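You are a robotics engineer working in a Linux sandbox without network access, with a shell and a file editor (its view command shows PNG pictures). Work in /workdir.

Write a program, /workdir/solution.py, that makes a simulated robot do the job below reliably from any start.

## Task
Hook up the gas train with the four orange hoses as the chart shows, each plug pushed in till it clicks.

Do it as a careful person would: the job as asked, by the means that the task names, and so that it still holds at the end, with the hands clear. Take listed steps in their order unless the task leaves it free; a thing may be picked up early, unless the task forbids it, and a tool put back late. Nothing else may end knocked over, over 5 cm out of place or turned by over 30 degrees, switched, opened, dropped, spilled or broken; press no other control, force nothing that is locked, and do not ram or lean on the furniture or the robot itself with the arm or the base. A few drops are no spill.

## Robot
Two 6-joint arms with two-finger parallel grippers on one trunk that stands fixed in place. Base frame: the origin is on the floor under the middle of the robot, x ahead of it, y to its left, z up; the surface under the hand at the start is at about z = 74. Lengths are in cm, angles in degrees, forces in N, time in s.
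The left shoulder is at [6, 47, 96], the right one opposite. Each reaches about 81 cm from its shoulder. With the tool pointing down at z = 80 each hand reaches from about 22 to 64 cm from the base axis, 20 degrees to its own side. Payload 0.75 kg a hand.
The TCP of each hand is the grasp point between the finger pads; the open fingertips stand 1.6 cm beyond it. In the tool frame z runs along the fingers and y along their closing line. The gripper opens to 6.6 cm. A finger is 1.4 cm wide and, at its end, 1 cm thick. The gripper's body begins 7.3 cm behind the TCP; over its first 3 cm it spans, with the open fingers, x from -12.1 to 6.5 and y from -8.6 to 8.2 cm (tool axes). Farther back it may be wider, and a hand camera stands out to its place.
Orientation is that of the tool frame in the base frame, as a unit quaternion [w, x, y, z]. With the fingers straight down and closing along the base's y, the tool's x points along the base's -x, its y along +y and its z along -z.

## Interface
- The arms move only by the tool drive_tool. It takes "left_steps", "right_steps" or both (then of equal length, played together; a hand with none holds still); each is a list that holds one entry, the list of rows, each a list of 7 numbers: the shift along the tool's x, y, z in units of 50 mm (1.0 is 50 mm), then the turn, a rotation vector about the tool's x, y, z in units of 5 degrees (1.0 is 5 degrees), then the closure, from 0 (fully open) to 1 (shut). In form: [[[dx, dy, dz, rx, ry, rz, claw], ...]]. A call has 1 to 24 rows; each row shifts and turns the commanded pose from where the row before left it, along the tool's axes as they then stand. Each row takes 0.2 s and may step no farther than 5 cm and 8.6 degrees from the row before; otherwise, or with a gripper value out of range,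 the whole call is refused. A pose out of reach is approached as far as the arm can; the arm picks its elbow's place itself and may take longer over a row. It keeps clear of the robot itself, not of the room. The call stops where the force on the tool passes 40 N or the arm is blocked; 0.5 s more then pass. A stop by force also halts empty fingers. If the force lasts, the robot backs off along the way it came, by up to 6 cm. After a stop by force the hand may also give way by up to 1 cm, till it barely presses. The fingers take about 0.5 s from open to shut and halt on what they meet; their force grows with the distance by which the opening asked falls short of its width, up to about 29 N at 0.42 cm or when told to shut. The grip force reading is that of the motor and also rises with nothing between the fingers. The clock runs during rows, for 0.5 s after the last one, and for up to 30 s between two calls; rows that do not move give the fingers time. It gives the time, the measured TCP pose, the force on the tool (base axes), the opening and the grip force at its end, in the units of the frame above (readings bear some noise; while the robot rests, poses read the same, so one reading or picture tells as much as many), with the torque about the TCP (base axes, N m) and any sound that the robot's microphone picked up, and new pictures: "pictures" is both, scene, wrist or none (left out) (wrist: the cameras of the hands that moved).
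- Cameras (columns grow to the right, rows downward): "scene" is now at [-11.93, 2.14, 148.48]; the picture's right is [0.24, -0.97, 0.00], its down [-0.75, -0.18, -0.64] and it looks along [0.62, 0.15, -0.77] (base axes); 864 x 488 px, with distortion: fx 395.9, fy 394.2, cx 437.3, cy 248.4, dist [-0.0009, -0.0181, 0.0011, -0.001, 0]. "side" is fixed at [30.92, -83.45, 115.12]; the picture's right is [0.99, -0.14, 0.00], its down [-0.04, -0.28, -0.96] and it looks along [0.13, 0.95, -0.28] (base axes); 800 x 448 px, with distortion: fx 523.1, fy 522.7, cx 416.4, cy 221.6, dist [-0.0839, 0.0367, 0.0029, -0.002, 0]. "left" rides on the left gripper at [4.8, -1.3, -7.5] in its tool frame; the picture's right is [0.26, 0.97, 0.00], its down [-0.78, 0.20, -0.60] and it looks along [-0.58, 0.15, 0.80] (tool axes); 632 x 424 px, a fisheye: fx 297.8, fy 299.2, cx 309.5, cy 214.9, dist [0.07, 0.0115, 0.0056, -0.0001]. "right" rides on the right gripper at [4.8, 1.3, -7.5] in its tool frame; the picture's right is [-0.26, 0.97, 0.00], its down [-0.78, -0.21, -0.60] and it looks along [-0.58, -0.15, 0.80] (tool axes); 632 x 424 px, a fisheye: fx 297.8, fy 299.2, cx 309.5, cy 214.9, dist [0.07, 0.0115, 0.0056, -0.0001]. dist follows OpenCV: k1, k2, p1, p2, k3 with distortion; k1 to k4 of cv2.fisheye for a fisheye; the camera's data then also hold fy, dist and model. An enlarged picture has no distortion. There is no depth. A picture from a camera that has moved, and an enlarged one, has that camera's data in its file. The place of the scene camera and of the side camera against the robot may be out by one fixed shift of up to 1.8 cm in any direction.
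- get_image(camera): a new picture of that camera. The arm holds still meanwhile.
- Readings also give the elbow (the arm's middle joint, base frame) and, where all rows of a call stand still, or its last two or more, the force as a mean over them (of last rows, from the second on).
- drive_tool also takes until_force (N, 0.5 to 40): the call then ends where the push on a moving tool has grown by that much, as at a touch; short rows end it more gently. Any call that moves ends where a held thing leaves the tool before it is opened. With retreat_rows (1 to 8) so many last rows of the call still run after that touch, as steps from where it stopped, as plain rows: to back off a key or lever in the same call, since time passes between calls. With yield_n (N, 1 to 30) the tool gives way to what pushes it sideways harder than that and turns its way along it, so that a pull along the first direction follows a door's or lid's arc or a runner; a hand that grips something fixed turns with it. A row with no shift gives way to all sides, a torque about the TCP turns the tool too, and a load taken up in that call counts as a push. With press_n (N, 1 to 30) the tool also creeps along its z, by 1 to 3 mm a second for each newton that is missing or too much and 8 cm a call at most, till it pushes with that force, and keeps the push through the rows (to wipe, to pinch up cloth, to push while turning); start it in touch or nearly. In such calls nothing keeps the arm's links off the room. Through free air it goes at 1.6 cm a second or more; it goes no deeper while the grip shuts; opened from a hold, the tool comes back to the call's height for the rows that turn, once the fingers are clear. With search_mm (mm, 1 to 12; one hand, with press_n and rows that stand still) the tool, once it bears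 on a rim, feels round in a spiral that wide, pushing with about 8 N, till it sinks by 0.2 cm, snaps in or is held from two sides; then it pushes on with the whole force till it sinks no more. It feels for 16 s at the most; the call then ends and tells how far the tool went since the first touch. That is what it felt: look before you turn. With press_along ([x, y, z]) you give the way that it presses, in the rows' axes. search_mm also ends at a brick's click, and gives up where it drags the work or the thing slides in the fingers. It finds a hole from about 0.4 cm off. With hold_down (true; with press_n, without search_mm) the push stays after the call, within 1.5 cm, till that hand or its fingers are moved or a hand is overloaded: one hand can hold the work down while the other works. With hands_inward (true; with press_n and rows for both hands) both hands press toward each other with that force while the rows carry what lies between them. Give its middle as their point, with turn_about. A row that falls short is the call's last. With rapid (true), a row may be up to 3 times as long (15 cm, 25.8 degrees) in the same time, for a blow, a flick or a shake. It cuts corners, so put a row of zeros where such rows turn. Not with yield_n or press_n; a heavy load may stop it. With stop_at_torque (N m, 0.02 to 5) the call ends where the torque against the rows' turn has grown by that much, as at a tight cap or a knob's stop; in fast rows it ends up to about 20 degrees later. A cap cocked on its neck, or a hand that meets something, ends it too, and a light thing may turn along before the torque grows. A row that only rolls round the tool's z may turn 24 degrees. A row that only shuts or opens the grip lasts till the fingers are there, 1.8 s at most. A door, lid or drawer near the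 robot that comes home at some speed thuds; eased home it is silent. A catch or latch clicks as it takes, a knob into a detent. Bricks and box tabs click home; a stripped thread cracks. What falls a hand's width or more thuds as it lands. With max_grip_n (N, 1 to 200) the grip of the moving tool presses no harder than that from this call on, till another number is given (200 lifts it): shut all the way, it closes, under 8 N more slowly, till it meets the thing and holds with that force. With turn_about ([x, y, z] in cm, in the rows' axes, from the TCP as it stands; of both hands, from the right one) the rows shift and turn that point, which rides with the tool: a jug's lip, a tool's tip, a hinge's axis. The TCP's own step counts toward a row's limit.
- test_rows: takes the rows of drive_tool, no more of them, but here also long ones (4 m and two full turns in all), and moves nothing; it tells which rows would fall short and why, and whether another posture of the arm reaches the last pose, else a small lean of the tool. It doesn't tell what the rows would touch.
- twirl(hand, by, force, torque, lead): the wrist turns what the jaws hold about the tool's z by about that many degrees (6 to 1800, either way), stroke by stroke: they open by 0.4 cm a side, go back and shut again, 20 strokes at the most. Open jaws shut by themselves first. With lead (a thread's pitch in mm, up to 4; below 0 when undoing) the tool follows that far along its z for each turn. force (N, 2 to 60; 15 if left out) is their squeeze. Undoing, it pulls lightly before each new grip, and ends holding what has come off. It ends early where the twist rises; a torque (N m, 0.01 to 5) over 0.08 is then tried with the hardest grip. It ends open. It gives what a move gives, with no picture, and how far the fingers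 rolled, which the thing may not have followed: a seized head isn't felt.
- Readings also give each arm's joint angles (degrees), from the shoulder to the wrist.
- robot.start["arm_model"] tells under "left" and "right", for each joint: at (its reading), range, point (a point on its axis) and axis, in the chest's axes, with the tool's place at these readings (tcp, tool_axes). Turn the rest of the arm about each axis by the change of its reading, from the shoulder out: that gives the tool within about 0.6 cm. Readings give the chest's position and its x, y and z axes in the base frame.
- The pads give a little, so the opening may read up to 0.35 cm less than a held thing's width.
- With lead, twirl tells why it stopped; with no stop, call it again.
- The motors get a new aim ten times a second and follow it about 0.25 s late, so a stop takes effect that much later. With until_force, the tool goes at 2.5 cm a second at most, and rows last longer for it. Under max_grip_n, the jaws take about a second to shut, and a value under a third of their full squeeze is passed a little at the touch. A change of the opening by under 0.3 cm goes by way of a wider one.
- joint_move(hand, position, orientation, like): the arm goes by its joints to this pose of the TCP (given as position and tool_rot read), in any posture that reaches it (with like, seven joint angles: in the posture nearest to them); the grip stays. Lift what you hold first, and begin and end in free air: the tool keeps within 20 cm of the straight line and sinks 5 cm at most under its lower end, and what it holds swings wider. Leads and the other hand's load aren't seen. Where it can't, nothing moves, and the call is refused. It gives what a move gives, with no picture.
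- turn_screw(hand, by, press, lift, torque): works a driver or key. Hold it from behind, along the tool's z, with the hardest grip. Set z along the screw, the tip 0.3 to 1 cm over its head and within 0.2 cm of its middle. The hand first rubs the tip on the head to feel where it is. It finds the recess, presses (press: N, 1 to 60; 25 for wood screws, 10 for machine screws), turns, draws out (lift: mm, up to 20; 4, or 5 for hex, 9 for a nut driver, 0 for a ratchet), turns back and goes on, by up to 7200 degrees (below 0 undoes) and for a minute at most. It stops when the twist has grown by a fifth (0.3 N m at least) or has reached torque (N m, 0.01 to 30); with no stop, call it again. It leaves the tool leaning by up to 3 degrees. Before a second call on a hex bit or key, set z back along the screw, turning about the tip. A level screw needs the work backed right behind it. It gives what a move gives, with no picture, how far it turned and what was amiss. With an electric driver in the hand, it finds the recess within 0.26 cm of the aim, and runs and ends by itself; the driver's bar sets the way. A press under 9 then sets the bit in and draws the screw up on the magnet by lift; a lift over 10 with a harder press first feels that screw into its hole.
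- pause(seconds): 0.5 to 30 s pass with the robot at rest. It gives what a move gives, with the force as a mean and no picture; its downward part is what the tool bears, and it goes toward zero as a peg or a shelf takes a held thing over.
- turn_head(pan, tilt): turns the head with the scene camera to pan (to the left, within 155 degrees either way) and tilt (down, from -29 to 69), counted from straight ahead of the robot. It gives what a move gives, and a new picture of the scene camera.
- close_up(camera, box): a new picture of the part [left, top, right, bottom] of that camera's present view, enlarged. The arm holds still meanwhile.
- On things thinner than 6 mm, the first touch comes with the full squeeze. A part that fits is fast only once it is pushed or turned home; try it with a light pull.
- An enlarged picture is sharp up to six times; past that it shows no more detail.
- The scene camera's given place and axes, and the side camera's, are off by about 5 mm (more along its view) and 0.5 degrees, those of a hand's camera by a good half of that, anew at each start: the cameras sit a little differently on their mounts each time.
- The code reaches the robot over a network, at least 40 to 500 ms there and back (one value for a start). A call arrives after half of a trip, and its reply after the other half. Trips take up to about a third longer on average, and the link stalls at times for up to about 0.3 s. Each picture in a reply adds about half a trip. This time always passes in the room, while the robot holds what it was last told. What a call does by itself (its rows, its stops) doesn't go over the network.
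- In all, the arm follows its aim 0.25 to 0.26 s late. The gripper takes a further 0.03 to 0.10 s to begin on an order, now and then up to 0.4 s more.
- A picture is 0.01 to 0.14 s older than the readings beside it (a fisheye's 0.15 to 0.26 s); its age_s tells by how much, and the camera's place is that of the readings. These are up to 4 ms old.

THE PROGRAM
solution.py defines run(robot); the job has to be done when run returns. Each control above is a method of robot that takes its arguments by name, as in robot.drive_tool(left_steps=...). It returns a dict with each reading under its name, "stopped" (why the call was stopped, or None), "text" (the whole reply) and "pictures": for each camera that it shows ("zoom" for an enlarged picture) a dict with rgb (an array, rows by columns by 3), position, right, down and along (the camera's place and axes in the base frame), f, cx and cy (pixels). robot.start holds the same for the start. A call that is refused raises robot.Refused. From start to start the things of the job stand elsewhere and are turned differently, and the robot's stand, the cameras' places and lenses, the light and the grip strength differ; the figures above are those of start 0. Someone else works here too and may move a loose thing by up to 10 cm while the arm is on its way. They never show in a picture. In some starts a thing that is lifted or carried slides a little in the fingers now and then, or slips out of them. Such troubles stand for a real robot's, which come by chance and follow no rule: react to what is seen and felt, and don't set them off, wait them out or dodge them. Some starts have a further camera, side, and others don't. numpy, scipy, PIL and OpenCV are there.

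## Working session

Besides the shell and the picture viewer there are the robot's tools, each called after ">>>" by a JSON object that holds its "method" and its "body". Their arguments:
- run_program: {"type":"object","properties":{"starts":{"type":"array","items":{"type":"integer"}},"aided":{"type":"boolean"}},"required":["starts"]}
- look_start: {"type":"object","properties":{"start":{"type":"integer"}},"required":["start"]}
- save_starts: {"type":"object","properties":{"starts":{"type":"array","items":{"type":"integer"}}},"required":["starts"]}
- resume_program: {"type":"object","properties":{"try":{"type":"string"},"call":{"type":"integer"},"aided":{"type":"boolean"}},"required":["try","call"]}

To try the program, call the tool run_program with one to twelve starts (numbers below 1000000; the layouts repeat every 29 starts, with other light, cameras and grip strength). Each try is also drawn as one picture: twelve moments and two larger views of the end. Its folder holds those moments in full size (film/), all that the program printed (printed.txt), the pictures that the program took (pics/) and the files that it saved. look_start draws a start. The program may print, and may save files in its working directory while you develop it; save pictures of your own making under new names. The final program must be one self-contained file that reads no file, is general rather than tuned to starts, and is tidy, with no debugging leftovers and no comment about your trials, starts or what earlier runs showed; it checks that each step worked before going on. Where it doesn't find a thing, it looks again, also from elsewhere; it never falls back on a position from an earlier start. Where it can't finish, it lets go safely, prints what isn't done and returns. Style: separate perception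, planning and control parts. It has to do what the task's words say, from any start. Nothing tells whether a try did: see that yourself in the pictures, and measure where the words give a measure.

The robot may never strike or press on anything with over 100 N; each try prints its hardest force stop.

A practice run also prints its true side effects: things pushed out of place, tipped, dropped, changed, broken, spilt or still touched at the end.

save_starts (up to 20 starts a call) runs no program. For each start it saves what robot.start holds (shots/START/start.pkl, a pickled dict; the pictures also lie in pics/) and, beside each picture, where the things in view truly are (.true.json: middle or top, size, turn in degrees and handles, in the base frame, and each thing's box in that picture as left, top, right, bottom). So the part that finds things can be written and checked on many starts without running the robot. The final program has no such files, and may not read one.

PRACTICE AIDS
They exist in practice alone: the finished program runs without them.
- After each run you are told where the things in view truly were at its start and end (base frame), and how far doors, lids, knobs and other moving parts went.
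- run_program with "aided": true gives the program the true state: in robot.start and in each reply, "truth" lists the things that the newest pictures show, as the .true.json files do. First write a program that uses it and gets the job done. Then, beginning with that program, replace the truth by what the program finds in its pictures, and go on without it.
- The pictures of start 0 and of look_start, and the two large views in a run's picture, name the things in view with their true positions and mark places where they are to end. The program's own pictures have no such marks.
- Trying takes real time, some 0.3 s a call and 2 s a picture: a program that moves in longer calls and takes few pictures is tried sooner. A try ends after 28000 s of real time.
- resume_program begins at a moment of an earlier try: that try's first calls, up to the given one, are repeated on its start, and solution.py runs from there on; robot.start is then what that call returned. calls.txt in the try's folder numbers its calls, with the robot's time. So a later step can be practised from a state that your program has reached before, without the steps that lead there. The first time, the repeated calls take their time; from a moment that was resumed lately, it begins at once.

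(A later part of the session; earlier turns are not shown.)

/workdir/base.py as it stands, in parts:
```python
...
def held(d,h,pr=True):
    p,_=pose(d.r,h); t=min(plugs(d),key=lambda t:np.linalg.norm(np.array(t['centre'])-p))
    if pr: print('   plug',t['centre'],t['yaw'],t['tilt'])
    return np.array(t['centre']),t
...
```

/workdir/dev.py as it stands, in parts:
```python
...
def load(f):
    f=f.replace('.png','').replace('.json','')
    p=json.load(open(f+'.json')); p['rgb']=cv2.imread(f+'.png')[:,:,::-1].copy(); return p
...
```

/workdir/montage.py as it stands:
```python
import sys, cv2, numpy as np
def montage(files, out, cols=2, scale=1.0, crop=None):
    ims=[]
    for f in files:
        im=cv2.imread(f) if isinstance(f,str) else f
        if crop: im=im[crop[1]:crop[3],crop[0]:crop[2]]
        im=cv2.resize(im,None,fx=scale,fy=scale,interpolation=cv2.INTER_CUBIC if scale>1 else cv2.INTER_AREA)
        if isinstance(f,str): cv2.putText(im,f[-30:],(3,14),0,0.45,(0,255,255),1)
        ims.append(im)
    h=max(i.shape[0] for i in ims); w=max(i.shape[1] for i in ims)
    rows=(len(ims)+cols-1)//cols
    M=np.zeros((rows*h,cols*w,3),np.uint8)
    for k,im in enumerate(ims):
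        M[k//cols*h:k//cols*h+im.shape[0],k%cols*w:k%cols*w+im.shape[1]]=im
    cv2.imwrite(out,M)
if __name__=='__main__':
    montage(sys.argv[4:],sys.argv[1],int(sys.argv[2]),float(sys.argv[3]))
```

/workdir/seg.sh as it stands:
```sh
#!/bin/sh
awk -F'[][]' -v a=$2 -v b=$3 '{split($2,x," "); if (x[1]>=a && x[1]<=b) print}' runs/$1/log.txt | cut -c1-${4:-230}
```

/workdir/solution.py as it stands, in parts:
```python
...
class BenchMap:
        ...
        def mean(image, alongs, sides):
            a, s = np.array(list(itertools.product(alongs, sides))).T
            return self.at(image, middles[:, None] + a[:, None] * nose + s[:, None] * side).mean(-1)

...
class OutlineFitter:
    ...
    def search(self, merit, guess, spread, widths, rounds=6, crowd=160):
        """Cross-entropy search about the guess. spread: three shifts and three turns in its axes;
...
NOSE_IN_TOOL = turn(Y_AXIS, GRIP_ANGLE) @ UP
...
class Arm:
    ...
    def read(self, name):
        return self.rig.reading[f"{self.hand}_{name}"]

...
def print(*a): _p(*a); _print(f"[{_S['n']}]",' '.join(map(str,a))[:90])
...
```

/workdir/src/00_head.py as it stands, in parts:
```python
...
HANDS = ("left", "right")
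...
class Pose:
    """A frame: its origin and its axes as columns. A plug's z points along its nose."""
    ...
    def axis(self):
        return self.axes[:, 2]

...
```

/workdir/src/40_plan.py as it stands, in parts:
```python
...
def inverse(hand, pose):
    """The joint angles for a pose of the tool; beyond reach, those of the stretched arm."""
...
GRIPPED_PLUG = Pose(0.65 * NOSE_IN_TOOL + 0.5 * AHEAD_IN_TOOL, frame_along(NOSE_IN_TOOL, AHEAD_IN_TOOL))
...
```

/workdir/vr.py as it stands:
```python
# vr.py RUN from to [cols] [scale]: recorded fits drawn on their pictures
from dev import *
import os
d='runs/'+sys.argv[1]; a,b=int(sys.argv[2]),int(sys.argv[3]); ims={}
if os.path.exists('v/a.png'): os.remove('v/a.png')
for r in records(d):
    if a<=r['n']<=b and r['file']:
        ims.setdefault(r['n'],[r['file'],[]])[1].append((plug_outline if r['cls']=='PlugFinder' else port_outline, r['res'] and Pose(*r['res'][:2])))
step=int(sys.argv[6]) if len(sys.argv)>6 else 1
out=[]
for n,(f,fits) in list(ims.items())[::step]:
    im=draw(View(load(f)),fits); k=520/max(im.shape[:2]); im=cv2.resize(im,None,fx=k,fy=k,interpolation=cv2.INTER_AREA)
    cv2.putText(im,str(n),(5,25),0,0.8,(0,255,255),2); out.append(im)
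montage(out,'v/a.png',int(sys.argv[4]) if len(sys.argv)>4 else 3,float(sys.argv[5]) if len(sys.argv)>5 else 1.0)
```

View /workdir/runs/040_start245/film.png

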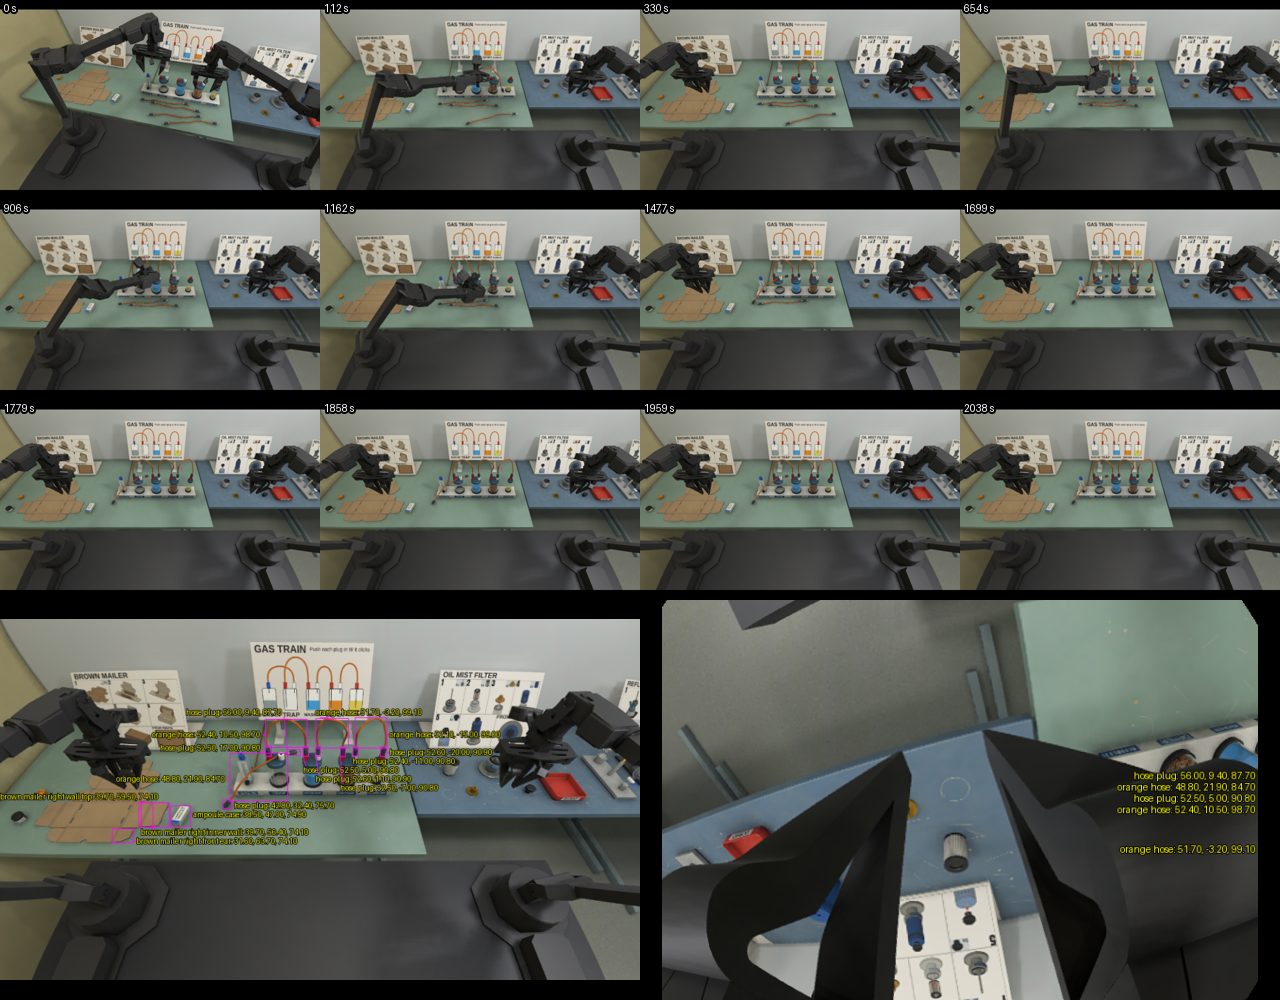

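```bash
cd /workdir && ./seg.sh 040_start245 200 236 190 | grep -v "PortFinder\|== " ; rm -f v/a.png; python3 vr.py 040_start245 200 246 4 0.5; grep -n "def unplug" -A28 old/*/60_job.py | head -60; ls old
```

```text
[200   445s] OPEN [0, 2, 3, 6, 7]
[200   445s] ARCH -168
[201   451s]     l [25.81 16.33 89.7 ] F[ 1 -1  3] w6.58 q[ 80   5 133 -69  48 128] 
[202   452s]     l [26.65 14.95 88.11] F[-1  3  2] w6.58 q[ 78  10 130 -71  47 129] 
[203   452s] PlugFinder find [33.56 14.34 81.93] [-0.44 -0.08 -0.89] s0.51 d[-1.7  -0.42  1.26] 
[204   457s]     l [30.47 14.89 86.18] F[-3  4  1] w5.0 q[ 68  12 127 -69  36 122] 
[205   457s] PlugFinder find [35.56 14.19 81.29] [-0.34 -0.13 -0.93] s0.50 d[ 2.   -0.15 -0.65] 
[206   462s]     l [35.26 14.24 82.06] F[-2  3  2] w5.0 q[ 61  22 123 -83  28 132] 
[207   462s] PlugFinder find [35.9  14.19 81.43] [-0.38 -0.13 -0.92] s0.51 d[ 0.35 -0.    0.14] 
[208   466s]     l [35.42 14.06 82.14] F[-2  1  1] w1.57 q[ 60  22 123 -83  28 133] 
[209   470s]     l [45.65  6.27 95.87] F[-4  6  0] w1.57 q[ 59  24  95 -77  42 103] 
[210   472s]     l [46.57  6.4  94.89] F[-4  5  1] w1.57 q[ 58  26  95 -79  41 104] 
[211   472s] PlugFinder locate [47.35  6.08 94.48] [-0.03 -0.07 -1.  ] s0.65 d[-0.03 -0.18 -0.04] 
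[211   472s] sight nose(ahead,left,up) [-3.67 -0.24  2.55] tilt [-0.  1.] held [ 0.32  0.18 -0.24] [-1.  2.]
[212   477s]     l [49.75  6.07 94.17] F[-4  5  2] w1.57 q[ 55  30  89 -79  39 102] 
[213   477s] PlugFinder locate [50.54  5.74 93.76] [-0.03 -0.09 -1.  ] s0.62 d[ 0.01 -0.   -0.  ] 
[213   477s] sight nose(ahead,left,up) [-0.59 -0.13  1.8 ] tilt [ 1. -1.] held [ 0.33  0.18 -0.24] [-1.  3.]
[214   481s]     l [50.32  6.08 93.15] F[-5  5  1] w1.57 q[ 54  32  88 -78  38 101] 
[215   483s]     l [50.43  6.04 93.2 ] F[-4  4  2] w1.57 q[ 54  32  88 -78  38 101] 
[216   483s] PlugFinder locate [51.22  5.71 92.81] [-0.   -0.07 -1.  ] s0.61 d[ 0.01 -0.    0.02] 
[216   483s] sight nose(ahead,left,up) [ 0.05 -0.03  0.82] tilt [ 1. -1.] held [ 0.33  0.18 -0.24] [-0.  3.]
[217   488s]     l [50.57  5.96 92.86] F[-4  5  1] w1.57 q[ 54  32  88 -78  38 101] 
[218   488s] PlugFinder locate [51.4   5.7  92.36] [-0.01 -0.07 -1.  ] s0.60 d[ 0.05  0.07 -0.09] 
[218   488s] sight nose(ahead,left,up) [ 0.18 -0.11  0.48] tilt [ 2. -1.] held [ 0.34  0.17 -0.22] [0. 3.]
[218   488s] line_up ((0.22, 0.0), np.float64(0.480453870723734))
[219   492s]     l [50.66  5.98 92.24] F[-3  2  2] w1.37 q[ 54  33  88 -78  38 101] 
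[220   494s]     l [50.67  5.96 92.21] F[-4  4  7] w1.36 q[ 54  33  88 -78  38 101] 
[221   495s]     l [50.67  5.96 92.2 ] F[-3  2  9] w1.36 q[ 54  33  87 -78  38 101] 
[222   497s]     l [50.65  5.97 92.26] F[-1  0 -2] w1.36 q[ 54  33  87 -77  38 100] 
[223   499s]     l [50.51  5.88 93.34] F[-5  5  0] w1.36 q[ 54  32  88 -77  38 100] 
[224   499s] PlugFinder locate [51.35  5.57 93.04] [ 0.09 -0.02 -1.  ] s0.62 d[ 0.05 -0.01  0.14] 
[224   499s] sight nose(ahead,left,up) [ 0.19 -0.16  0.97] tilt [4. 0.] held [ 0.35  0.17 -0.26] [2. 2.]
[225   504s]     l [50.7   5.97 92.86] F[-6  5  1] w1.36 q[ 54  33  87 -77  38 100] 
[226   504s] PlugFinder locate [51.57  5.64 92.55] [ 0.08 -0.02 -1.  ] s0.63 d[ 0.07 -0.02  0.1 ] 
[226   504s] sight nose(ahead,left,up) [0.43 0.01 0.51] tilt [5. 1.] held [ 0.37  0.17 -0.28] [3. 2.]
[226   504s] line_up ((0.44, 0.0), np.float64(0.5094459415524599))
[227   508s]     l [50.84  5.99 92.24] F[-5  5  4] w1.36 q[ 54  34  87 -78  38 100] 
[228   509s]     l [50.88  5.95 92.24] F[-4  3  8] w1.36 q[ 54  34  87 -78  38 100] 
[229   510s]     l [50.89  5.93 92.24] F[-2  0  8] w1.36 q[ 54  34  87 -78  38 100] 
[230   512s]     l [50.84  6.03 92.28] F[ 1 -2 -2] w1.36 q[ 54  34  87 -76  38  98] 
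[231   514s]     l [50.76  6.01 93.26] F[-4  5  1] w1.36 q[ 54  32  87 -76  38  98] 
[232   514s] PlugFinder locate [51.58  5.7  92.97] [ 0.12 -0.02 -0.99] s0.64 d[-0.   0.   0.1] 
[232   514s] sight nose(ahead,left,up) [0.52 0.07 0.93] tilt [7. 1.] held [ 0.37  0.17 -0.3 ] [5. 1.]
[233   518s]     l [50.56  6.1  92.58] F[-2  2 -3] w1.36 q[ 53  32  84 -62  38  85] 
[234   520s]     l [50.62  6.17 93.66] F[-5  5  0] w1.36 q[ 53  31  84 -61  38  85] 
[235   520s] PlugFinder locate [51.63  5.84 93.21] [-0.01 -0.02 -1.  ] s0.54 d[ 0.23 -0.01 -0.  ] 
[235   520s] sight nose(ahead,left,up) [0.19 0.36 0.88] tilt [1. 1.] held [ 0.42  0.16 -0.31] [5. 1.]
[236   525s]     l [50.37  5.77 93.31] F[-5  6  0] w1.36 q[ 53  32  84 -61  38  84] 
old/src5/60_job.py:283:    def unplug(self, port, arch):
old/src5/60_job.py-284-        arm = self.take_seated_plug(port, arch)[0]
old/src5/60_job.py-285-        self.ways_down[arm.hand] = way_down(arm.hand, self.rack, 0.0)
old/src5/60_job.py-286-        arm.move(arm.aim.shifted(5.0 * UP), speed=2.0)
old/src5/60_job.py-287-        raise Setback("a hose had to be taken off again")
old/src5/60_job.py-288-
old/src5/60_job.py-289-    def swing_forward(self, port, arch):
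old/src5/60_job.py-290-        """Turn a seated plug in its port, so that its hose hangs before the rack."""
old/src5/60_job.py-291-        arm, held, angle = self.take_seated_plug(port, arch)
old/src5/60_job.py-292-        lag = arm.lag
old/src5/60_job.py-293-        count = int(abs(angle) / 12) + 1
old/src5/60_job.py-294-        for _ in range(count):
old/src5/60_job.py-295-            plug = arm.pose @ held
old/src5/60_job.py-296-            turned = Pose(plug.point, turn(plug.axis, -angle / count) @ plug.axes) @ held.inverse()
old/src5/60_job.py-297-            if joint_room(arm.hand, [turned, turned.backed(7.0)]) < 5.0:
old/src5/60_job.py-298-                break
old/src5/60_job.py-299-            arm.move(lag @ turned, speed=5.0)
old/src5/60_job.py-300-        arm.push(12.0)
old/src5/60_job.py-301-        arm.relax(lag)
old/src5/60_job.py-302-        self.let_go(arm)
old/src5/60_job.py-303-
old/src5/60_job.py-304-    # The links ---------------------------------------------------------------
old/src5/60_job.py-305-    def begin_link(self, view):
old/src5/60_job.py-306-        """Take a hose from the bench and plug one end in, or first lay it where that can be done."""
old/src5/60_job.py-307-        for hoses in self.surveys(view):
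old/src5/60_job.py-308-            plan = plan_link(self.rack, self.open_links(), hoses, self.failed_pinches, self.failed_plans)
old/src5/60_job.py-309-            pinch = plan.pinch if plan else plan_fetch(self.rack, hoses, self.failed_pinches)
old/src5/60_job.py-310-            if pinch:
old/src5/60_job.py-311-                break
src1
src2
src3
src4
src5
src6
```

View /workdir/v/a.png

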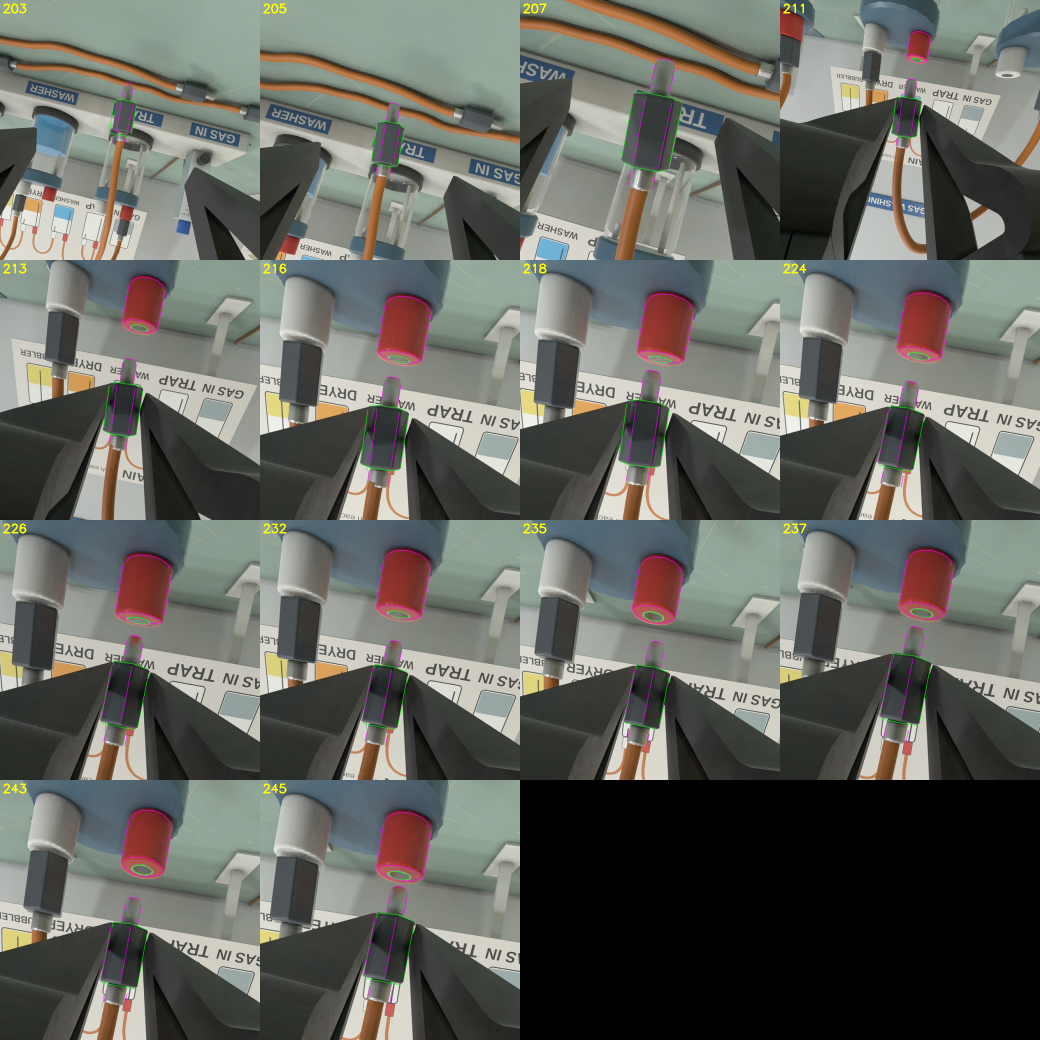

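```bash
cd /workdir && cat > t_held.py <<'EOF'
import re,glob,numpy as np,sys,pickle
P=r'\]\s+([lr]) \[\s*([-\d.]+)\s+([-\d.]+)\s+([-\d.]+)\s*\] F\[\s*(-?\d+)\s+(-?\d+)\s+(-?\d+)\] w([\d.]+)'
rows=[]
for f in sorted(glob.glob('runs/03[1-9]*/log.txt')+glob.glob('runs/0[4-9]*/log.txt')):
    L=open(f).read().split('\n'); new=False
    m=re.search(r'Pose\(([\d.]+) \* NOSE_IN_TOOL \+ ([\d.]+) \* AHEAD',open(f[:-7]+'solution.py').read()); base=np.array([float(m[2]),0,float(m[1])])
    for i,l in enumerate(L):
        if '== spot_hanging' in l: kind='second' if any('ARCH' in x for x in L[i-3:i]) else 'first'
        if '== plug_in' in l: new=True; port=int(re.search(r'plug_in \[(\d)',l)[1])
        if '== push_home' in l:
            s=[x for x in L[max(0,i-8):i] if 'sight nose' in x]
            if not s: continue
            h=float(re.search(r'\(([-\d.]+)\)',l)[1])
            z0=[re.search(P,x) for x in L[i-12:i]]; z0=float([p for p in z0 if p][-1][4])
            v=[np.array(x.split(),float) for x in re.findall(r'\[([^\]]*)\]',s[-1])[1:]]
            seq=[]
            for x in L[i+1:]:
                p=re.search(P,x)
                if not p: break
                seq.append(p)
                if 'snap' in x: break
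            ok='snap' in x
            res='ok' if ok else 'wedge' if len(seq)>10 else 'top'
            rows.append(dict(f=f[5:-8],n=l[:5],kind=kind,first=new,port=port,hand=seq[0][1],nose=v[0],tilt=v[1],held=v[2]+base,ht=v[3],res=res,k=len(seq),F=[int(p[7]) for p in seq],depth=np.array([z0-h-float(p[4]) for p in seq]),w=float(seq[0][8]))); new=False
pickle.dump(rows,open('v/held.pkl','wb'))
np.set_printoptions(precision=2,suppress=True,linewidth=200)
new=sys.argv[1]
for kind in ('first','second'):
    R=[r for r in rows if r['kind']==kind and r['first'] and r['f']>=new]; H=np.array([r['held'] for r in R]); T=np.array([r['ht'] for r in R])
    print(kind,len(R),'held',H.mean(0),H.std(0),'tilt',T.mean(0),T.std(0),'first try ok',np.mean([r['res']=='ok' for r in R]).round(2))
for ax,edges in ((0,(-1,0.25,0.4,0.55,0.7,0.85,1.0,2)),(2,(-1,0.3,0.45,0.6,0.75,0.9,2))):
  for lo,hi in zip(edges,edges[1:]):
    R=[r for r in rows if lo<=r['held'][ax]<hi]; O=[r for r in R if r['res']=='ok']
    if O: print('ahead' if ax==0 else 'along',lo,hi,len(R),{k:sum(r['res']==k for r in R) for k in ('ok','top','wedge')},'pushes',np.mean([r['k'] for r in O]).round(1),'F',np.percentile([max(r['F']) for r in O],[50,90,100]))
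O=[r for r in rows if r['res']=='ok']
print('depth at snap',np.percentile([r['depth'][-1] for r in O],[0,5,50,95,99,100]),'before',np.percentile([r['depth'][-2] for r in O],[0,5,50,95,99,100]))
for r in rows:
    if r['res']=='wedge' or r['k']>=10: print(r['f'],r['n'],r['kind'],r['port'],r['hand'],r['res'],r['held'],r['ht'],r['tilt'],r['w'],r['depth'][2:14],r['F'][2:14])
EOF
python3 t_held.py 040
```

```text
first 48 held [0.45 0.07 0.57] [0.22 0.12 0.17] tilt [-0.4  0. ] [3.51 0.54] first try ok 0.83
second 48 held [0.5  0.05 0.63] [0.22 0.11 0.13] tilt [-0.58  0.08] [3.01 0.86] first try ok 0.77
ahead -1 0.25 28 {'ok': 23, 'top': 5, 'wedge': 0} pushes 7.3 F [12. 13. 24.]
ahead 0.25 0.4 55 {'ok': 45, 'top': 8, 'wedge': 2} pushes 7.8 F [12.  16.6 26. ]
ahead 0.4 0.55 96 {'ok': 82, 'top': 13, 'wedge': 1} pushes 7.4 F [12. 14. 18.]
ahead 0.55 0.7 101 {'ok': 87, 'top': 14, 'wedge': 0} pushes 7.6 F [12.  14.4 19. ]
ahead 0.7 0.85 75 {'ok': 53, 'top': 22, 'wedge': 0} pushes 7.8 F [12.  14.8 21. ]
ahead 0.85 1.0 28 {'ok': 13, 'top': 14, 'wedge': 1} pushes 7.6 F [12. 13. 15.]
ahead 1.0 2 13 {'ok': 8, 'top': 1, 'wedge': 4} pushes 8.0 F [13.5 16.3 17. ]
along -1 0.3 22 {'ok': 12, 'top': 7, 'wedge': 3} pushes 8.3 F [11.5 20.2 26. ]
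along 0.3 0.45 59 {'ok': 48, 'top': 7, 'wedge': 4} pushes 7.4 F [12. 15. 17.]
along 0.45 0.6 100 {'ok': 84, 'top': 16, 'wedge': 0} pushes 7.6 F [12.  14.7 24. ]
along 0.6 0.75 137 {'ok': 102, 'top': 35, 'wedge': 0} pushes 7.5 F [12. 14. 20.]
along 0.75 0.9 57 {'ok': 52, 'top': 5, 'wedge': 0} pushes 7.8 F [12. 15. 21.]
along 0.9 2 21 {'ok': 13, 'top': 7, 'wedge': 1} pushes 7.5 F [12. 16. 17.]
depth at snap [1.06 1.17 1.3  1.45 1.52 1.66] before [0.73 0.82 0.94 1.17 1.33 1.43]
031_start10 [ 61  first 6 l ok [-0.09  0.17  0.49] [-9.  0.] [-4. -1.] 1.38 [0.7  0.73 0.76 0.85 0.89 0.95 0.99 1.02 1.19 1.3 ] [8, 8, 12, 14, 16, 19, 19, 22, 22, 24]
031_start10 [131  second 7 r ok [0.73 0.09 0.57] [ 1. -0.] [1. 0.] 1.47 [0.6  0.63 0.7  0.76 0.81 0.84 0.96 1.18] [6, 6, 10, 14, 14, 15, 15, 18]
031_start11 [141  first 1 l ok [ 0.68 -0.01  0.71] [4. 0.] [ 4. -0.] 1.38 [0.51 0.64 0.67 0.73 0.79 0.87 0.93 1.06 1.24] [7, 6, 8, 11, 12, 16, 16, 18, 17]
031_start2 [ 41  first 2 r ok [1.07 0.08 0.92] [ 9. -0.] [ 2. -0.] 1.36 [0.66 0.73 0.89 0.96 1.01 1.07 1.12 1.44] [4, 6, 9, 10, 11, 13, 17, 15]
033_start18 [130  second 1 l wedge [1.03 0.02 0.96] [10.  1.] [ 4. -0.] 1.39 [0.55 0.63 0.76 0.79 0.81 0.85 0.89 0.94 0.98 1.01 1.05 1.12] [5, 7, 8, 12, 13, 17, 16, 19, 21, 24, 25, 25]
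033_start20 [312  first 1 l ok [ 0.37 -0.08  0.77] [-0.  0.] [ 2. -0.] 1.51 [0.61 0.68 0.73 0.78 0.83 0.85 0.9  0.96 1.13 1.22] [5, 7, 7, 11, 14, 15, 18, 20, 18, 21]
033_start20 [467  second 0 l ok [ 0.65 -0.07  0.72] [-0.  0.] [3. 0.] 1.5 [0.52 0.7  0.79 0.84 0.9  0.95 1.14 1.24] [4, 7, 10, 12, 16, 17, 15, 15]
034_start21 [148  first 2 r ok [0.34 0.03 0.76] [-2.  0.] [ 1. -1.] 1.57 [0.77 0.85 0.91 0.99 1.03 1.05 1.29 1.41] [7, 9, 10, 13, 14, 17, 18, 20]
034_start22 [275  first 1 l ok [0.61 0.04 0.78] [ 4. -0.] [3. 0.] 1.49 [0.49 0.63 0.67 0.74 0.8  0.84 0.88 0.99 1.22] [5, 7, 10, 12, 13, 14, 16, 17, 19]
035_start25 [ 43  first 5 r wedge [0.44 0.21 0.4 ] [ 0. -1.] [ 2. -0.] 1.52 [0.73 0.78 0.88 1.12 1.29 1.3  1.3  1.3  1.3  1.3  1.29 1.34] [6, 8, 11, 10, 13, 15, 18, 21, 23, 26, 27, 4]
035_start25 [367  first 0 l ok [ 0.73 -0.21  0.83] [-2.  0.] [-2.  0.] 1.35 [0.43 0.55 0.6  0.7  0.75 0.79 0.86 1.23] [4, 4, 7, 9, 10, 11, 11, 12]
036_start126 [385  first 0 l wedge [1.   0.04 0.32] [5. 0.] [1. 1.] 1.36 [0.57 0.74 0.8  0.84 0.89 0.93 0.95 0.98 1.05 1.12 1.13 1.25] [3, 6, 7, 9, 13, 14, 17, 20, 21, 21, 25, 26]
036_start126 [441  first 0 l wedge [1.11 0.02 0.06] [11. -1.] [-1.  1.] 1.36 [0.54 0.63 0.83 0.86 0.92 0.96 1.   1.03 1.04 1.07 1.17 1.21] [4, 5, 6, 8, 12, 13, 15, 18, 20, 23, 22, 24]
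036_start126 [657  first 0 l wedge [1.14 0.05 0.42] [9. 0.] [3. 0.] 1.32 [0.62 0.74 0.78 0.79 0.81 0.83 0.89 0.93 0.98 1.07 1.09 1.17] [6, 8, 10, 12, 13, 15, 17, 21, 22, 24, 26, 24]
036_start126 [683  first 0 l ok [1.15 0.06 0.31] [ 8. -1.] [2. 2.] 1.33 [0.64 0.84 0.9  0.98 1.03 1.07 1.11 1.35] [5, 6, 9, 11, 14, 15, 16, 16]
036_start130 [ 74  second 0 l ok [0.63 0.08 0.33] [ 7. -0.] [ 2. -0.] 1.45 [0.53 0.71 0.76 0.83 0.88 0.95 1.02 1.27] [4, 5, 8, 9, 11, 12, 16, 16]
036_start132 [320  second 6 r ok [0.27 0.36 0.71] [ 7. -1.] [ 3. -0.] 1.55 [0.67 0.85 0.88 0.97 1.05 1.09 1.14 1.19 1.34 1.66] [4, 5, 7, 11, 13, 16, 16, 17, 19, 20]
036_start135 [ 82  second 0 l ok [0.73 0.19 0.28] [-6.  0.] [-0.  0.] 1.38 [0.51 0.64 0.71 0.79 0.84 0.88 0.92 1.12 1.22] [6, 7, 8, 12, 15, 15, 17, 18, 21]
040_start203 [272  second 0 l ok [0.68 0.21 0.57] [2. 1.] [ 2. -0.] 1.51 [0.72 0.76 0.82 0.89 0.95 1.   1.01 1.22 1.36] [4, 6, 10, 13, 14, 14, 15, 17, 17]
040_start205 [350  first 7 r wedge [0.36 0.15 0.28] [-8. -2.] [-4. -1.] 1.54 [0.64 0.72 0.77 0.88 0.92 1.11 1.11 1.12 1.11 1.12 1.13 1.14] [5, 8, 10, 11, 12, 12, 17, 18, 20, 24, 25, 29]
040_start205 [382  first 7 r wedge [0.38 0.17 0.27] [-10.  -1.] [-1. -1.] 1.39 [0.59 0.63 0.74 0.81 0.89 1.11 1.14 1.15 1.15 1.16 1.16 1.15] [4, 6, 8, 8, 13, 11, 13, 17, 18, 22, 22, 26]
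040_start205 [408  first 7 r ok [0.38 0.16 0.27] [-11.  -1.] [-2. -2.] 1.39 [0.47 0.63 0.66 0.75 0.79 0.83 0.87 0.92 1.16 1.17 1.17 1.18] [5, 5, 6, 9, 11, 14, 15, 16, 18, 20, 23, 26]
040_start211 [411  second 6 r ok [0.26 0.02 0.44] [2. 1.] [ 1. -0.] 1.56 [0.53 0.68 0.74 0.8  0.86 0.98 1.02 1.29] [3, 7, 7, 11, 13, 14, 17, 17]
040_start217 [231  first 5 r ok [0.47 0.12 0.76] [ 3. -1.] [ 3. -0.] 1.37 [0.55 0.59 0.7  0.78 0.84 0.89 0.97 1.02 1.25] [5, 4, 7, 7, 12, 11, 14, 16, 16]
040_start245 [245  second 3 l wedge [0.92 0.17 0.31] [7. 1.] [2. 1.] 1.36 [0.54 0.76 0.84 0.88 0.93 1.35 1.69 1.9  3.61] [5, 8, 8, 11, 14, 13, 14, 15, 2]
040_start252 [299  second 6 r ok [0.49 0.07 0.87] [ 1. -2.] [1. 0.] 1.57 [0.38 0.42 1.03 1.09 1.15 1.2  1.42 1.52] [9, 10, 8, 10, 12, 15, 16, 18]
```

```bash
cd /workdir && cat > t_take.py <<'EOF'
from dev import *
def tool(r,h):
    p,q,w=r['tools'][h]; return Pose(p,Rotation.from_quat(np.roll(q,-1)).as_matrix())
S={};DD=[];cnt=[]
for d in sorted(glob.glob(sys.argv[1])):
    R=[r for r in pickle.load(open(d+'/rec.pkl','rb')) if r['cls']=='PlugFinder' and r['res']]
    seq=[]
    for r in R:
        h=min(HANDS,key=lambda h:np.linalg.norm(np.array(r['tools'][h][0])-r['res'][0]))
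        P=GRIPPED_PLUG.inverse()@tool(r,h).inverse()@Pose(*r['res'][:2]); x=np.r_[P.point,np.degrees(P.axis[:2])]
        if r['fn']=='find':
            if r['args'][0]==3.5: seq=[]
            elif r['args'][0] in (1.5,3.0): seq.append(x)
        elif seq:
            for k,s in enumerate(seq): S.setdefault(k,[]).append(s)
            DD.append(x-seq[-1]); cnt.append(len(seq))
            if len(seq)>2 or np.abs((x-seq[-1])[[0,2]]).max()>0.25: print(d[5:],r['n'],[s[:4].round(2).tolist() for s in seq],'->',x[:4])
            seq=[]
for k,v in S.items(): print(k,len(v),np.mean(v,0),np.std(v,0))
print('after-before',np.mean(DD,0),np.std(DD,0),np.bincount(cnt))
EOF
python3 t_take.py 'runs/040*'; rm -f v/a.png; P=runs/040_start245/pics; python3 montage.py v/a.png 2 0.8 $(for s in $(ls $P/*_scene.png | sed -n '9p;11p;19p;21p'); do n=$(basename $s | cut -c1-3); ls $P/$(printf %03d $((10#$n+1)))_zoom.png; done)
```

```text
040_start203 28 [[-0.1, 0.28, 0.03, -7.43]] -> [15.02  4.16  0.57 33.69]
040_start203 115 [[-0.2, 0.21, 0.18, 2.05]] -> [15.62  4.17  0.71 12.8 ]
040_start203 202 [[0.26, 0.24, 0.21, 13.73]] -> [19.74  5.35 -1.2  35.61]
040_start203 315 [[-0.14, 0.19, 0.07, 0.6]] -> [ 17.29   1.62   0.61 -19.21]
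040_start203 361 [[-0.73, 0.02, -0.12, 2.96], [0.43, 0.05, 0.11, -2.05], [-0.45, -0.04, -0.1, 7.37], [0.42, 0.07, 0.12, -3.28]] -> [ 0.33 -0.07  0.01 -0.25]
040_start205 28 [[-0.29, 0.18, 0.13, 11.09]] -> [14.2   1.17 -1.07 36.27]
040_start205 123 [[1.14, 0.34, -0.45, 7.61]] -> [11.82 -1.29  0.61 21.21]
040_start205 125 [[0.1, -0.2, -0.14, 12.68]] -> [10.95 -2.42  1.3  38.55]
040_start205 217 [[-0.78, 0.6, -0.1, 19.53]] -> [13.98  5.   -0.04 19.74]
040_start205 219 [[-0.6, -0.2, 0.24, 11.76]] -> [14.96  0.04  0.14 13.83]
040_start205 221 [[-0.33, -0.07, -0.07, -7.54]] -> [16.93  3.62  0.82  2.41]
040_start205 311 [[-0.58, 0.34, 0.22, 2.61]] -> [16.8   4.87  1.32 25.11]
040_start205 313 [[0.0, -0.2, -0.14, -1.46]] -> [17.42  3.11  0.99 30.03]
040_start207 27 [[-0.32, -0.21, 0.14, -10.03]] -> [ 15.51  -4.44   2.68 -38.19]
040_start207 129 [[-0.8, -0.35, -0.02, 4.1]] -> [13.05 -4.25  0.1  20.45]
040_start207 131 [[0.4, 0.44, 0.0, -9.62]] -> [15.97 -2.31  2.18  1.84]
040_start207 133 [[-0.11, -0.17, -0.38, -0.82]] -> [15.21 -3.66  1.36  7.52]
040_start207 311 [[-0.12, 0.06, 0.16, 4.91]] -> [15.48 -3.67  0.7   8.34]
040_start210 27 [[-0.17, 0.09, -0.41, -4.54]] -> [15.77 -3.5  -1.75 21.13]
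040_start210 29 [[0.33, 0.02, 0.03, 3.51]] -> [15.17 -3.27 -1.56 20.98]
040_start210 115 [[1.05, -0.16, 0.17, -8.27]] -> [14.73 -2.25  2.24  0.34]
040_start210 117 [[-0.11, 0.04, -0.41, -8.11]] -> [15.03  1.42  0.68 -6.63]
040_start210 119 [[0.07, 0.11, -0.16, 1.77]] -> [15.81  1.78  0.12  4.77]
040_start210 230 [[-0.41, 0.36, 0.17, -0.34]] -> [14.6  -2.52  1.46 12.15]
040_start210 232 [[-0.58, -0.19, -0.03, 2.04]] -> [13.61 -3.82 -1.42  6.13]
040_start210 234 [[-0.0, -0.33, 0.05, 2.75]] -> [15.42 -4.04  0.3  24.97]
040_start210 324 [[0.35, -0.49, -0.92, 1.38]] -> [14.91  1.94 -1.69  2.31]
040_start210 326 [[0.04, -0.03, -0.11, 0.11]] -> [ 11.23   0.47   0.33 -12.34]
040_start211 28 [[0.08, -0.49, -0.78, -26.31]] -> [  9.11   0.59  -2.74 -24.72]
040_start211 37 [[0.1, 0.03, -0.11, 25.92]] -> [11.95  0.51  1.52 14.16]
040_start211 143 [[-0.29, 0.34, 0.27, 1.83]] -> [14.79 -2.33 -0.91 25.11]
040_start211 332 [[-0.52, 1.34, 0.51, -9.48]] -> [13.16  4.16 -0.2  33.07]
040_start211 334 [[1.17, -0.96, -0.61, 16.51]] -> [17.66 -1.86 -2.76 27.92]
040_start211 336 [[-0.55, 0.21, 0.21, 9.63]] -> [12.25  3.51  1.   26.32]
040_start211 338 [[0.19, 0.04, 0.07, -7.22]] -> [16.25  3.2  -0.43 15.29]
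040_start215 28 [[0.25, -0.22, -0.65, 12.63]] -> [17.4   3.16 -2.27 24.77]
040_start215 30 [[-0.08, 0.01, -0.03, 10.48]] -> [11.48  0.45  1.79 -0.62]
040_start215 151 [[0.14, -0.16, -0.43, 24.33]] -> [13.    0.14  0.7  19.82]
040_start215 153 [[-0.21, -0.05, 0.07, -7.56]] -> [ 15.31   0.1    0.98 -25.94]
040_start215 263 [[0.1, 0.15, -0.23, 17.24]] -> [17.87  4.35 -0.51 16.16]
040_start215 397 [[0.17, 0.24, 0.81, -1.55]] -> [15.25  1.01  2.   20.6 ]
040_start215 399 [[-0.09, -0.15, -0.07, -0.68]] -> [13.07 -0.21  0.04 21.79]
040_start215 447 [[0.55, 0.36, 0.56, 0.36], [0.16, 0.25, 0.38, -2.24], [-0.0, -0.06, -0.01, -1.65]] -> [-0.05  0.31 -0.06 -1.72]
040_start216 30 [[-3.32, 0.73, -0.94, -11.82]] -> [11.89 -0.9  -2.36 -5.77]
040_start216 32 [[0.01, 0.14, 0.16, -2.84]] -> [17.34 -3.43  0.24 16.15]
040_start216 83 [[-0.22, -0.26, -0.47, 17.71], [-0.2, -0.05, -0.23, -5.04]] -> [ -0.46   0.24  -0.17 -12.97]
040_start216 134 [[0.05, -0.05, -0.17, 0.17]] -> [ 11.23  -2.88   0.07 -19.5 ]
040_start216 243 [[-0.11, 0.02, 0.37, 3.73]] -> [14.32 -2.51 -0.21  8.62]
040_start216 245 [[0.1, 0.16, 0.38, -2.06]] -> [14.71 -2.65 -0.59 -4.34]
040_start216 247 [[-0.03, 0.2, -0.21, -1.34]] -> [15.79 -2.63  0.37  2.19]
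040_start217 28 [[0.22, -0.43, -0.58, 10.52]] -> [17.98  2.45 -1.38 29.27]
040_start217 30 [[-0.18, 0.04, 0.02, 0.57]] -> [17.38  3.81 -1.05 21.77]
040_start217 86 [[0.4, 0.16, -0.14, 14.54], [-0.04, 0.04, -0.07, 22.98]] -> [-0.47  0.04 -0.01 -7.62]
040_start217 131 [[0.26, 0.27, -0.52, 1.57]] -> [15.84 -2.17 -1.22 12.07]
040_start217 133 [[0.17, 0.14, -0.12, 0.96]] -> [14.31 -2.38  1.08  0.86]
040_start217 217 [[0.01, -0.03, 0.23, 1.23]] -> [15.64  0.23  0.29 34.45]
040_start217 317 [[-0.12, -0.44, -0.38, 3.83]] -> [ 18.69  -0.75  -0.73 -13.28]
040_start217 319 [[0.12, -0.0, 0.06, 1.25]] -> [16.49  3.49  0.73  0.53]
040_start221 28 [[-0.37, 0.04, 0.09, 2.44]] -> [12.67 -3.01  2.37  1.26]
040_start221 30 [[-0.03, 0.02, -0.1, -1.37]] -> [15.23 -3.37  2.01 19.37]
040_start221 133 [[-0.25, 0.15, -0.22, 1.59]] -> [12.59 -2.7   0.29 -0.36]
040_start221 242 [[0.52, -0.41, -0.51, 2.96]] -> [14.65  2.18 -0.85  9.47]
040_start221 244 [[-0.22, 0.17, -0.02, 2.43]] -> [11.31  0.78  0.46 -2.82]
040_start221 378 [[-0.26, 0.21, -0.13, 0.92]] -> [16.64 -3.51 -0.09  8.45]
040_start221 454 [[-0.24, 0.06, 0.16, 0.03]] -> [ 0.07  0.2   0.11 -1.19]
040_start243 28 [[-0.99, 0.22, -0.34, 6.78]] -> [12.44  1.67 -2.23 28.26]
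040_start243 30 [[0.42, 0.13, -0.03, -3.31]] -> [12.44  1.07  1.64 19.53]
040_start243 32 [[0.07, -0.02, -0.18, -1.68]] -> [ 9.97  0.5   1.15 13.45]
040_start243 231 [[-0.14, 0.1, -0.83, 0.56]] -> [18.08 -4.1  -0.89 20.21]
040_start243 233 [[0.03, -0.06, -0.22, 0.88]] -> [17.49 -4.3  -0.41 25.  ]
040_start243 326 [[1.08, 0.36, 0.59, 5.1]] -> [15.09 -2.1   3.14 20.33]
040_start243 328 [[-0.63, 0.03, -0.08, 3.33]] -> [12.57 -3.3  -0.03  2.1 ]
040_start243 330 [[0.4, -0.21, 0.01, 19.05]] -> [14.88 -3.7   2.15 30.67]
040_start243 332 [[-0.46, 0.04, 0.13, 2.71]] -> [17.29 -1.13  0.83 -1.85]
040_start243 334 [[0.09, -0.01, -0.05, 14.01]] -> [12.4  -2.93  1.71 20.31]
040_start243 393 [[0.2, 0.1, -0.27, 7.76]] -> [ 0.46  0.01 -0.27  4.53]
040_start245 170 [[0.01, 0.05, -0.69, 6.06]] -> [14.86 -2.69 -1.27  6.32]
040_start245 172 [[-0.12, -0.07, -0.16, 4.11]] -> [15.49 -3.1  -0.77 12.01]
040_start245 549 [[0.05, 0.25, -0.81, 10.35], [-0.15, 0.03, 0.14, 4.41]] -> [0.12 0.13 0.12 1.1 ]
040_start252 28 [[-0.57, 0.08, 0.03, 5.15]] -> [16.56  3.88  0.61 -4.19]
040_start252 30 [[0.3, -0.07, -0.23, -0.87]] -> [18.88  3.86  0.93  6.65]
040_start252 78 [[0.33, 0.53, -0.27, 13.54], [-0.11, 0.02, -0.06, 13.99]] -> [-0.52 -0.02  0.01 -5.92]
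040_start252 123 [[-0.23, 0.17, 0.2, 2.91]] -> [16.13  4.13  0.75 36.87]
040_start252 227 [[-1.58, -0.18, 0.52, -4.8]] -> [14.59  4.09  2.05 10.13]
040_start252 229 [[0.65, -0.24, -0.24, 12.93]] -> [17.61  3.   -2.46  8.37]
040_start252 231 [[-0.55, -0.05, -0.01, -13.97]] -> [14.95  3.82  1.62 -9.23]
040_start252 233 [[0.3, 0.2, -0.35, -9.41]] -> [ 14.09   0.92  -2.12 -15.87]
040_start252 345 [[-0.66, -0.36, 0.47, -10.26]] -> [18.67 -0.42  0.66  8.27]
040_start252 347 [[0.43, 0.01, -0.38, -7.45]] -> [ 19.13   0.39  -0.98 -34.19]
040_start252 349 [[0.1, 0.1, -0.03, -1.37]] -> [ 17.58   0.81  -0.04 -16.67]
0 137 [-0.05  0.02 -0.1   2.65 -0.44] [0.48 0.28 0.31 8.72 3.27]
1 21 [ 0.02  0.02 -0.02  3.46 -0.11] [0.15 0.11 0.14 9.54 1.99]
2 2 [-0.22 -0.05 -0.06  2.86  0.67] [0.22 0.01 0.04 4.51 0.16]
3 1 [ 0.42  0.07  0.12 -3.28  0.05] [0. 0. 0. 0. 0.]
after-before [ 9.05 -0.03  0.15  3.05 -1.01] [ 7.58  2.21  0.93 14.59 14.39] [  0 116  19   1   1]
```

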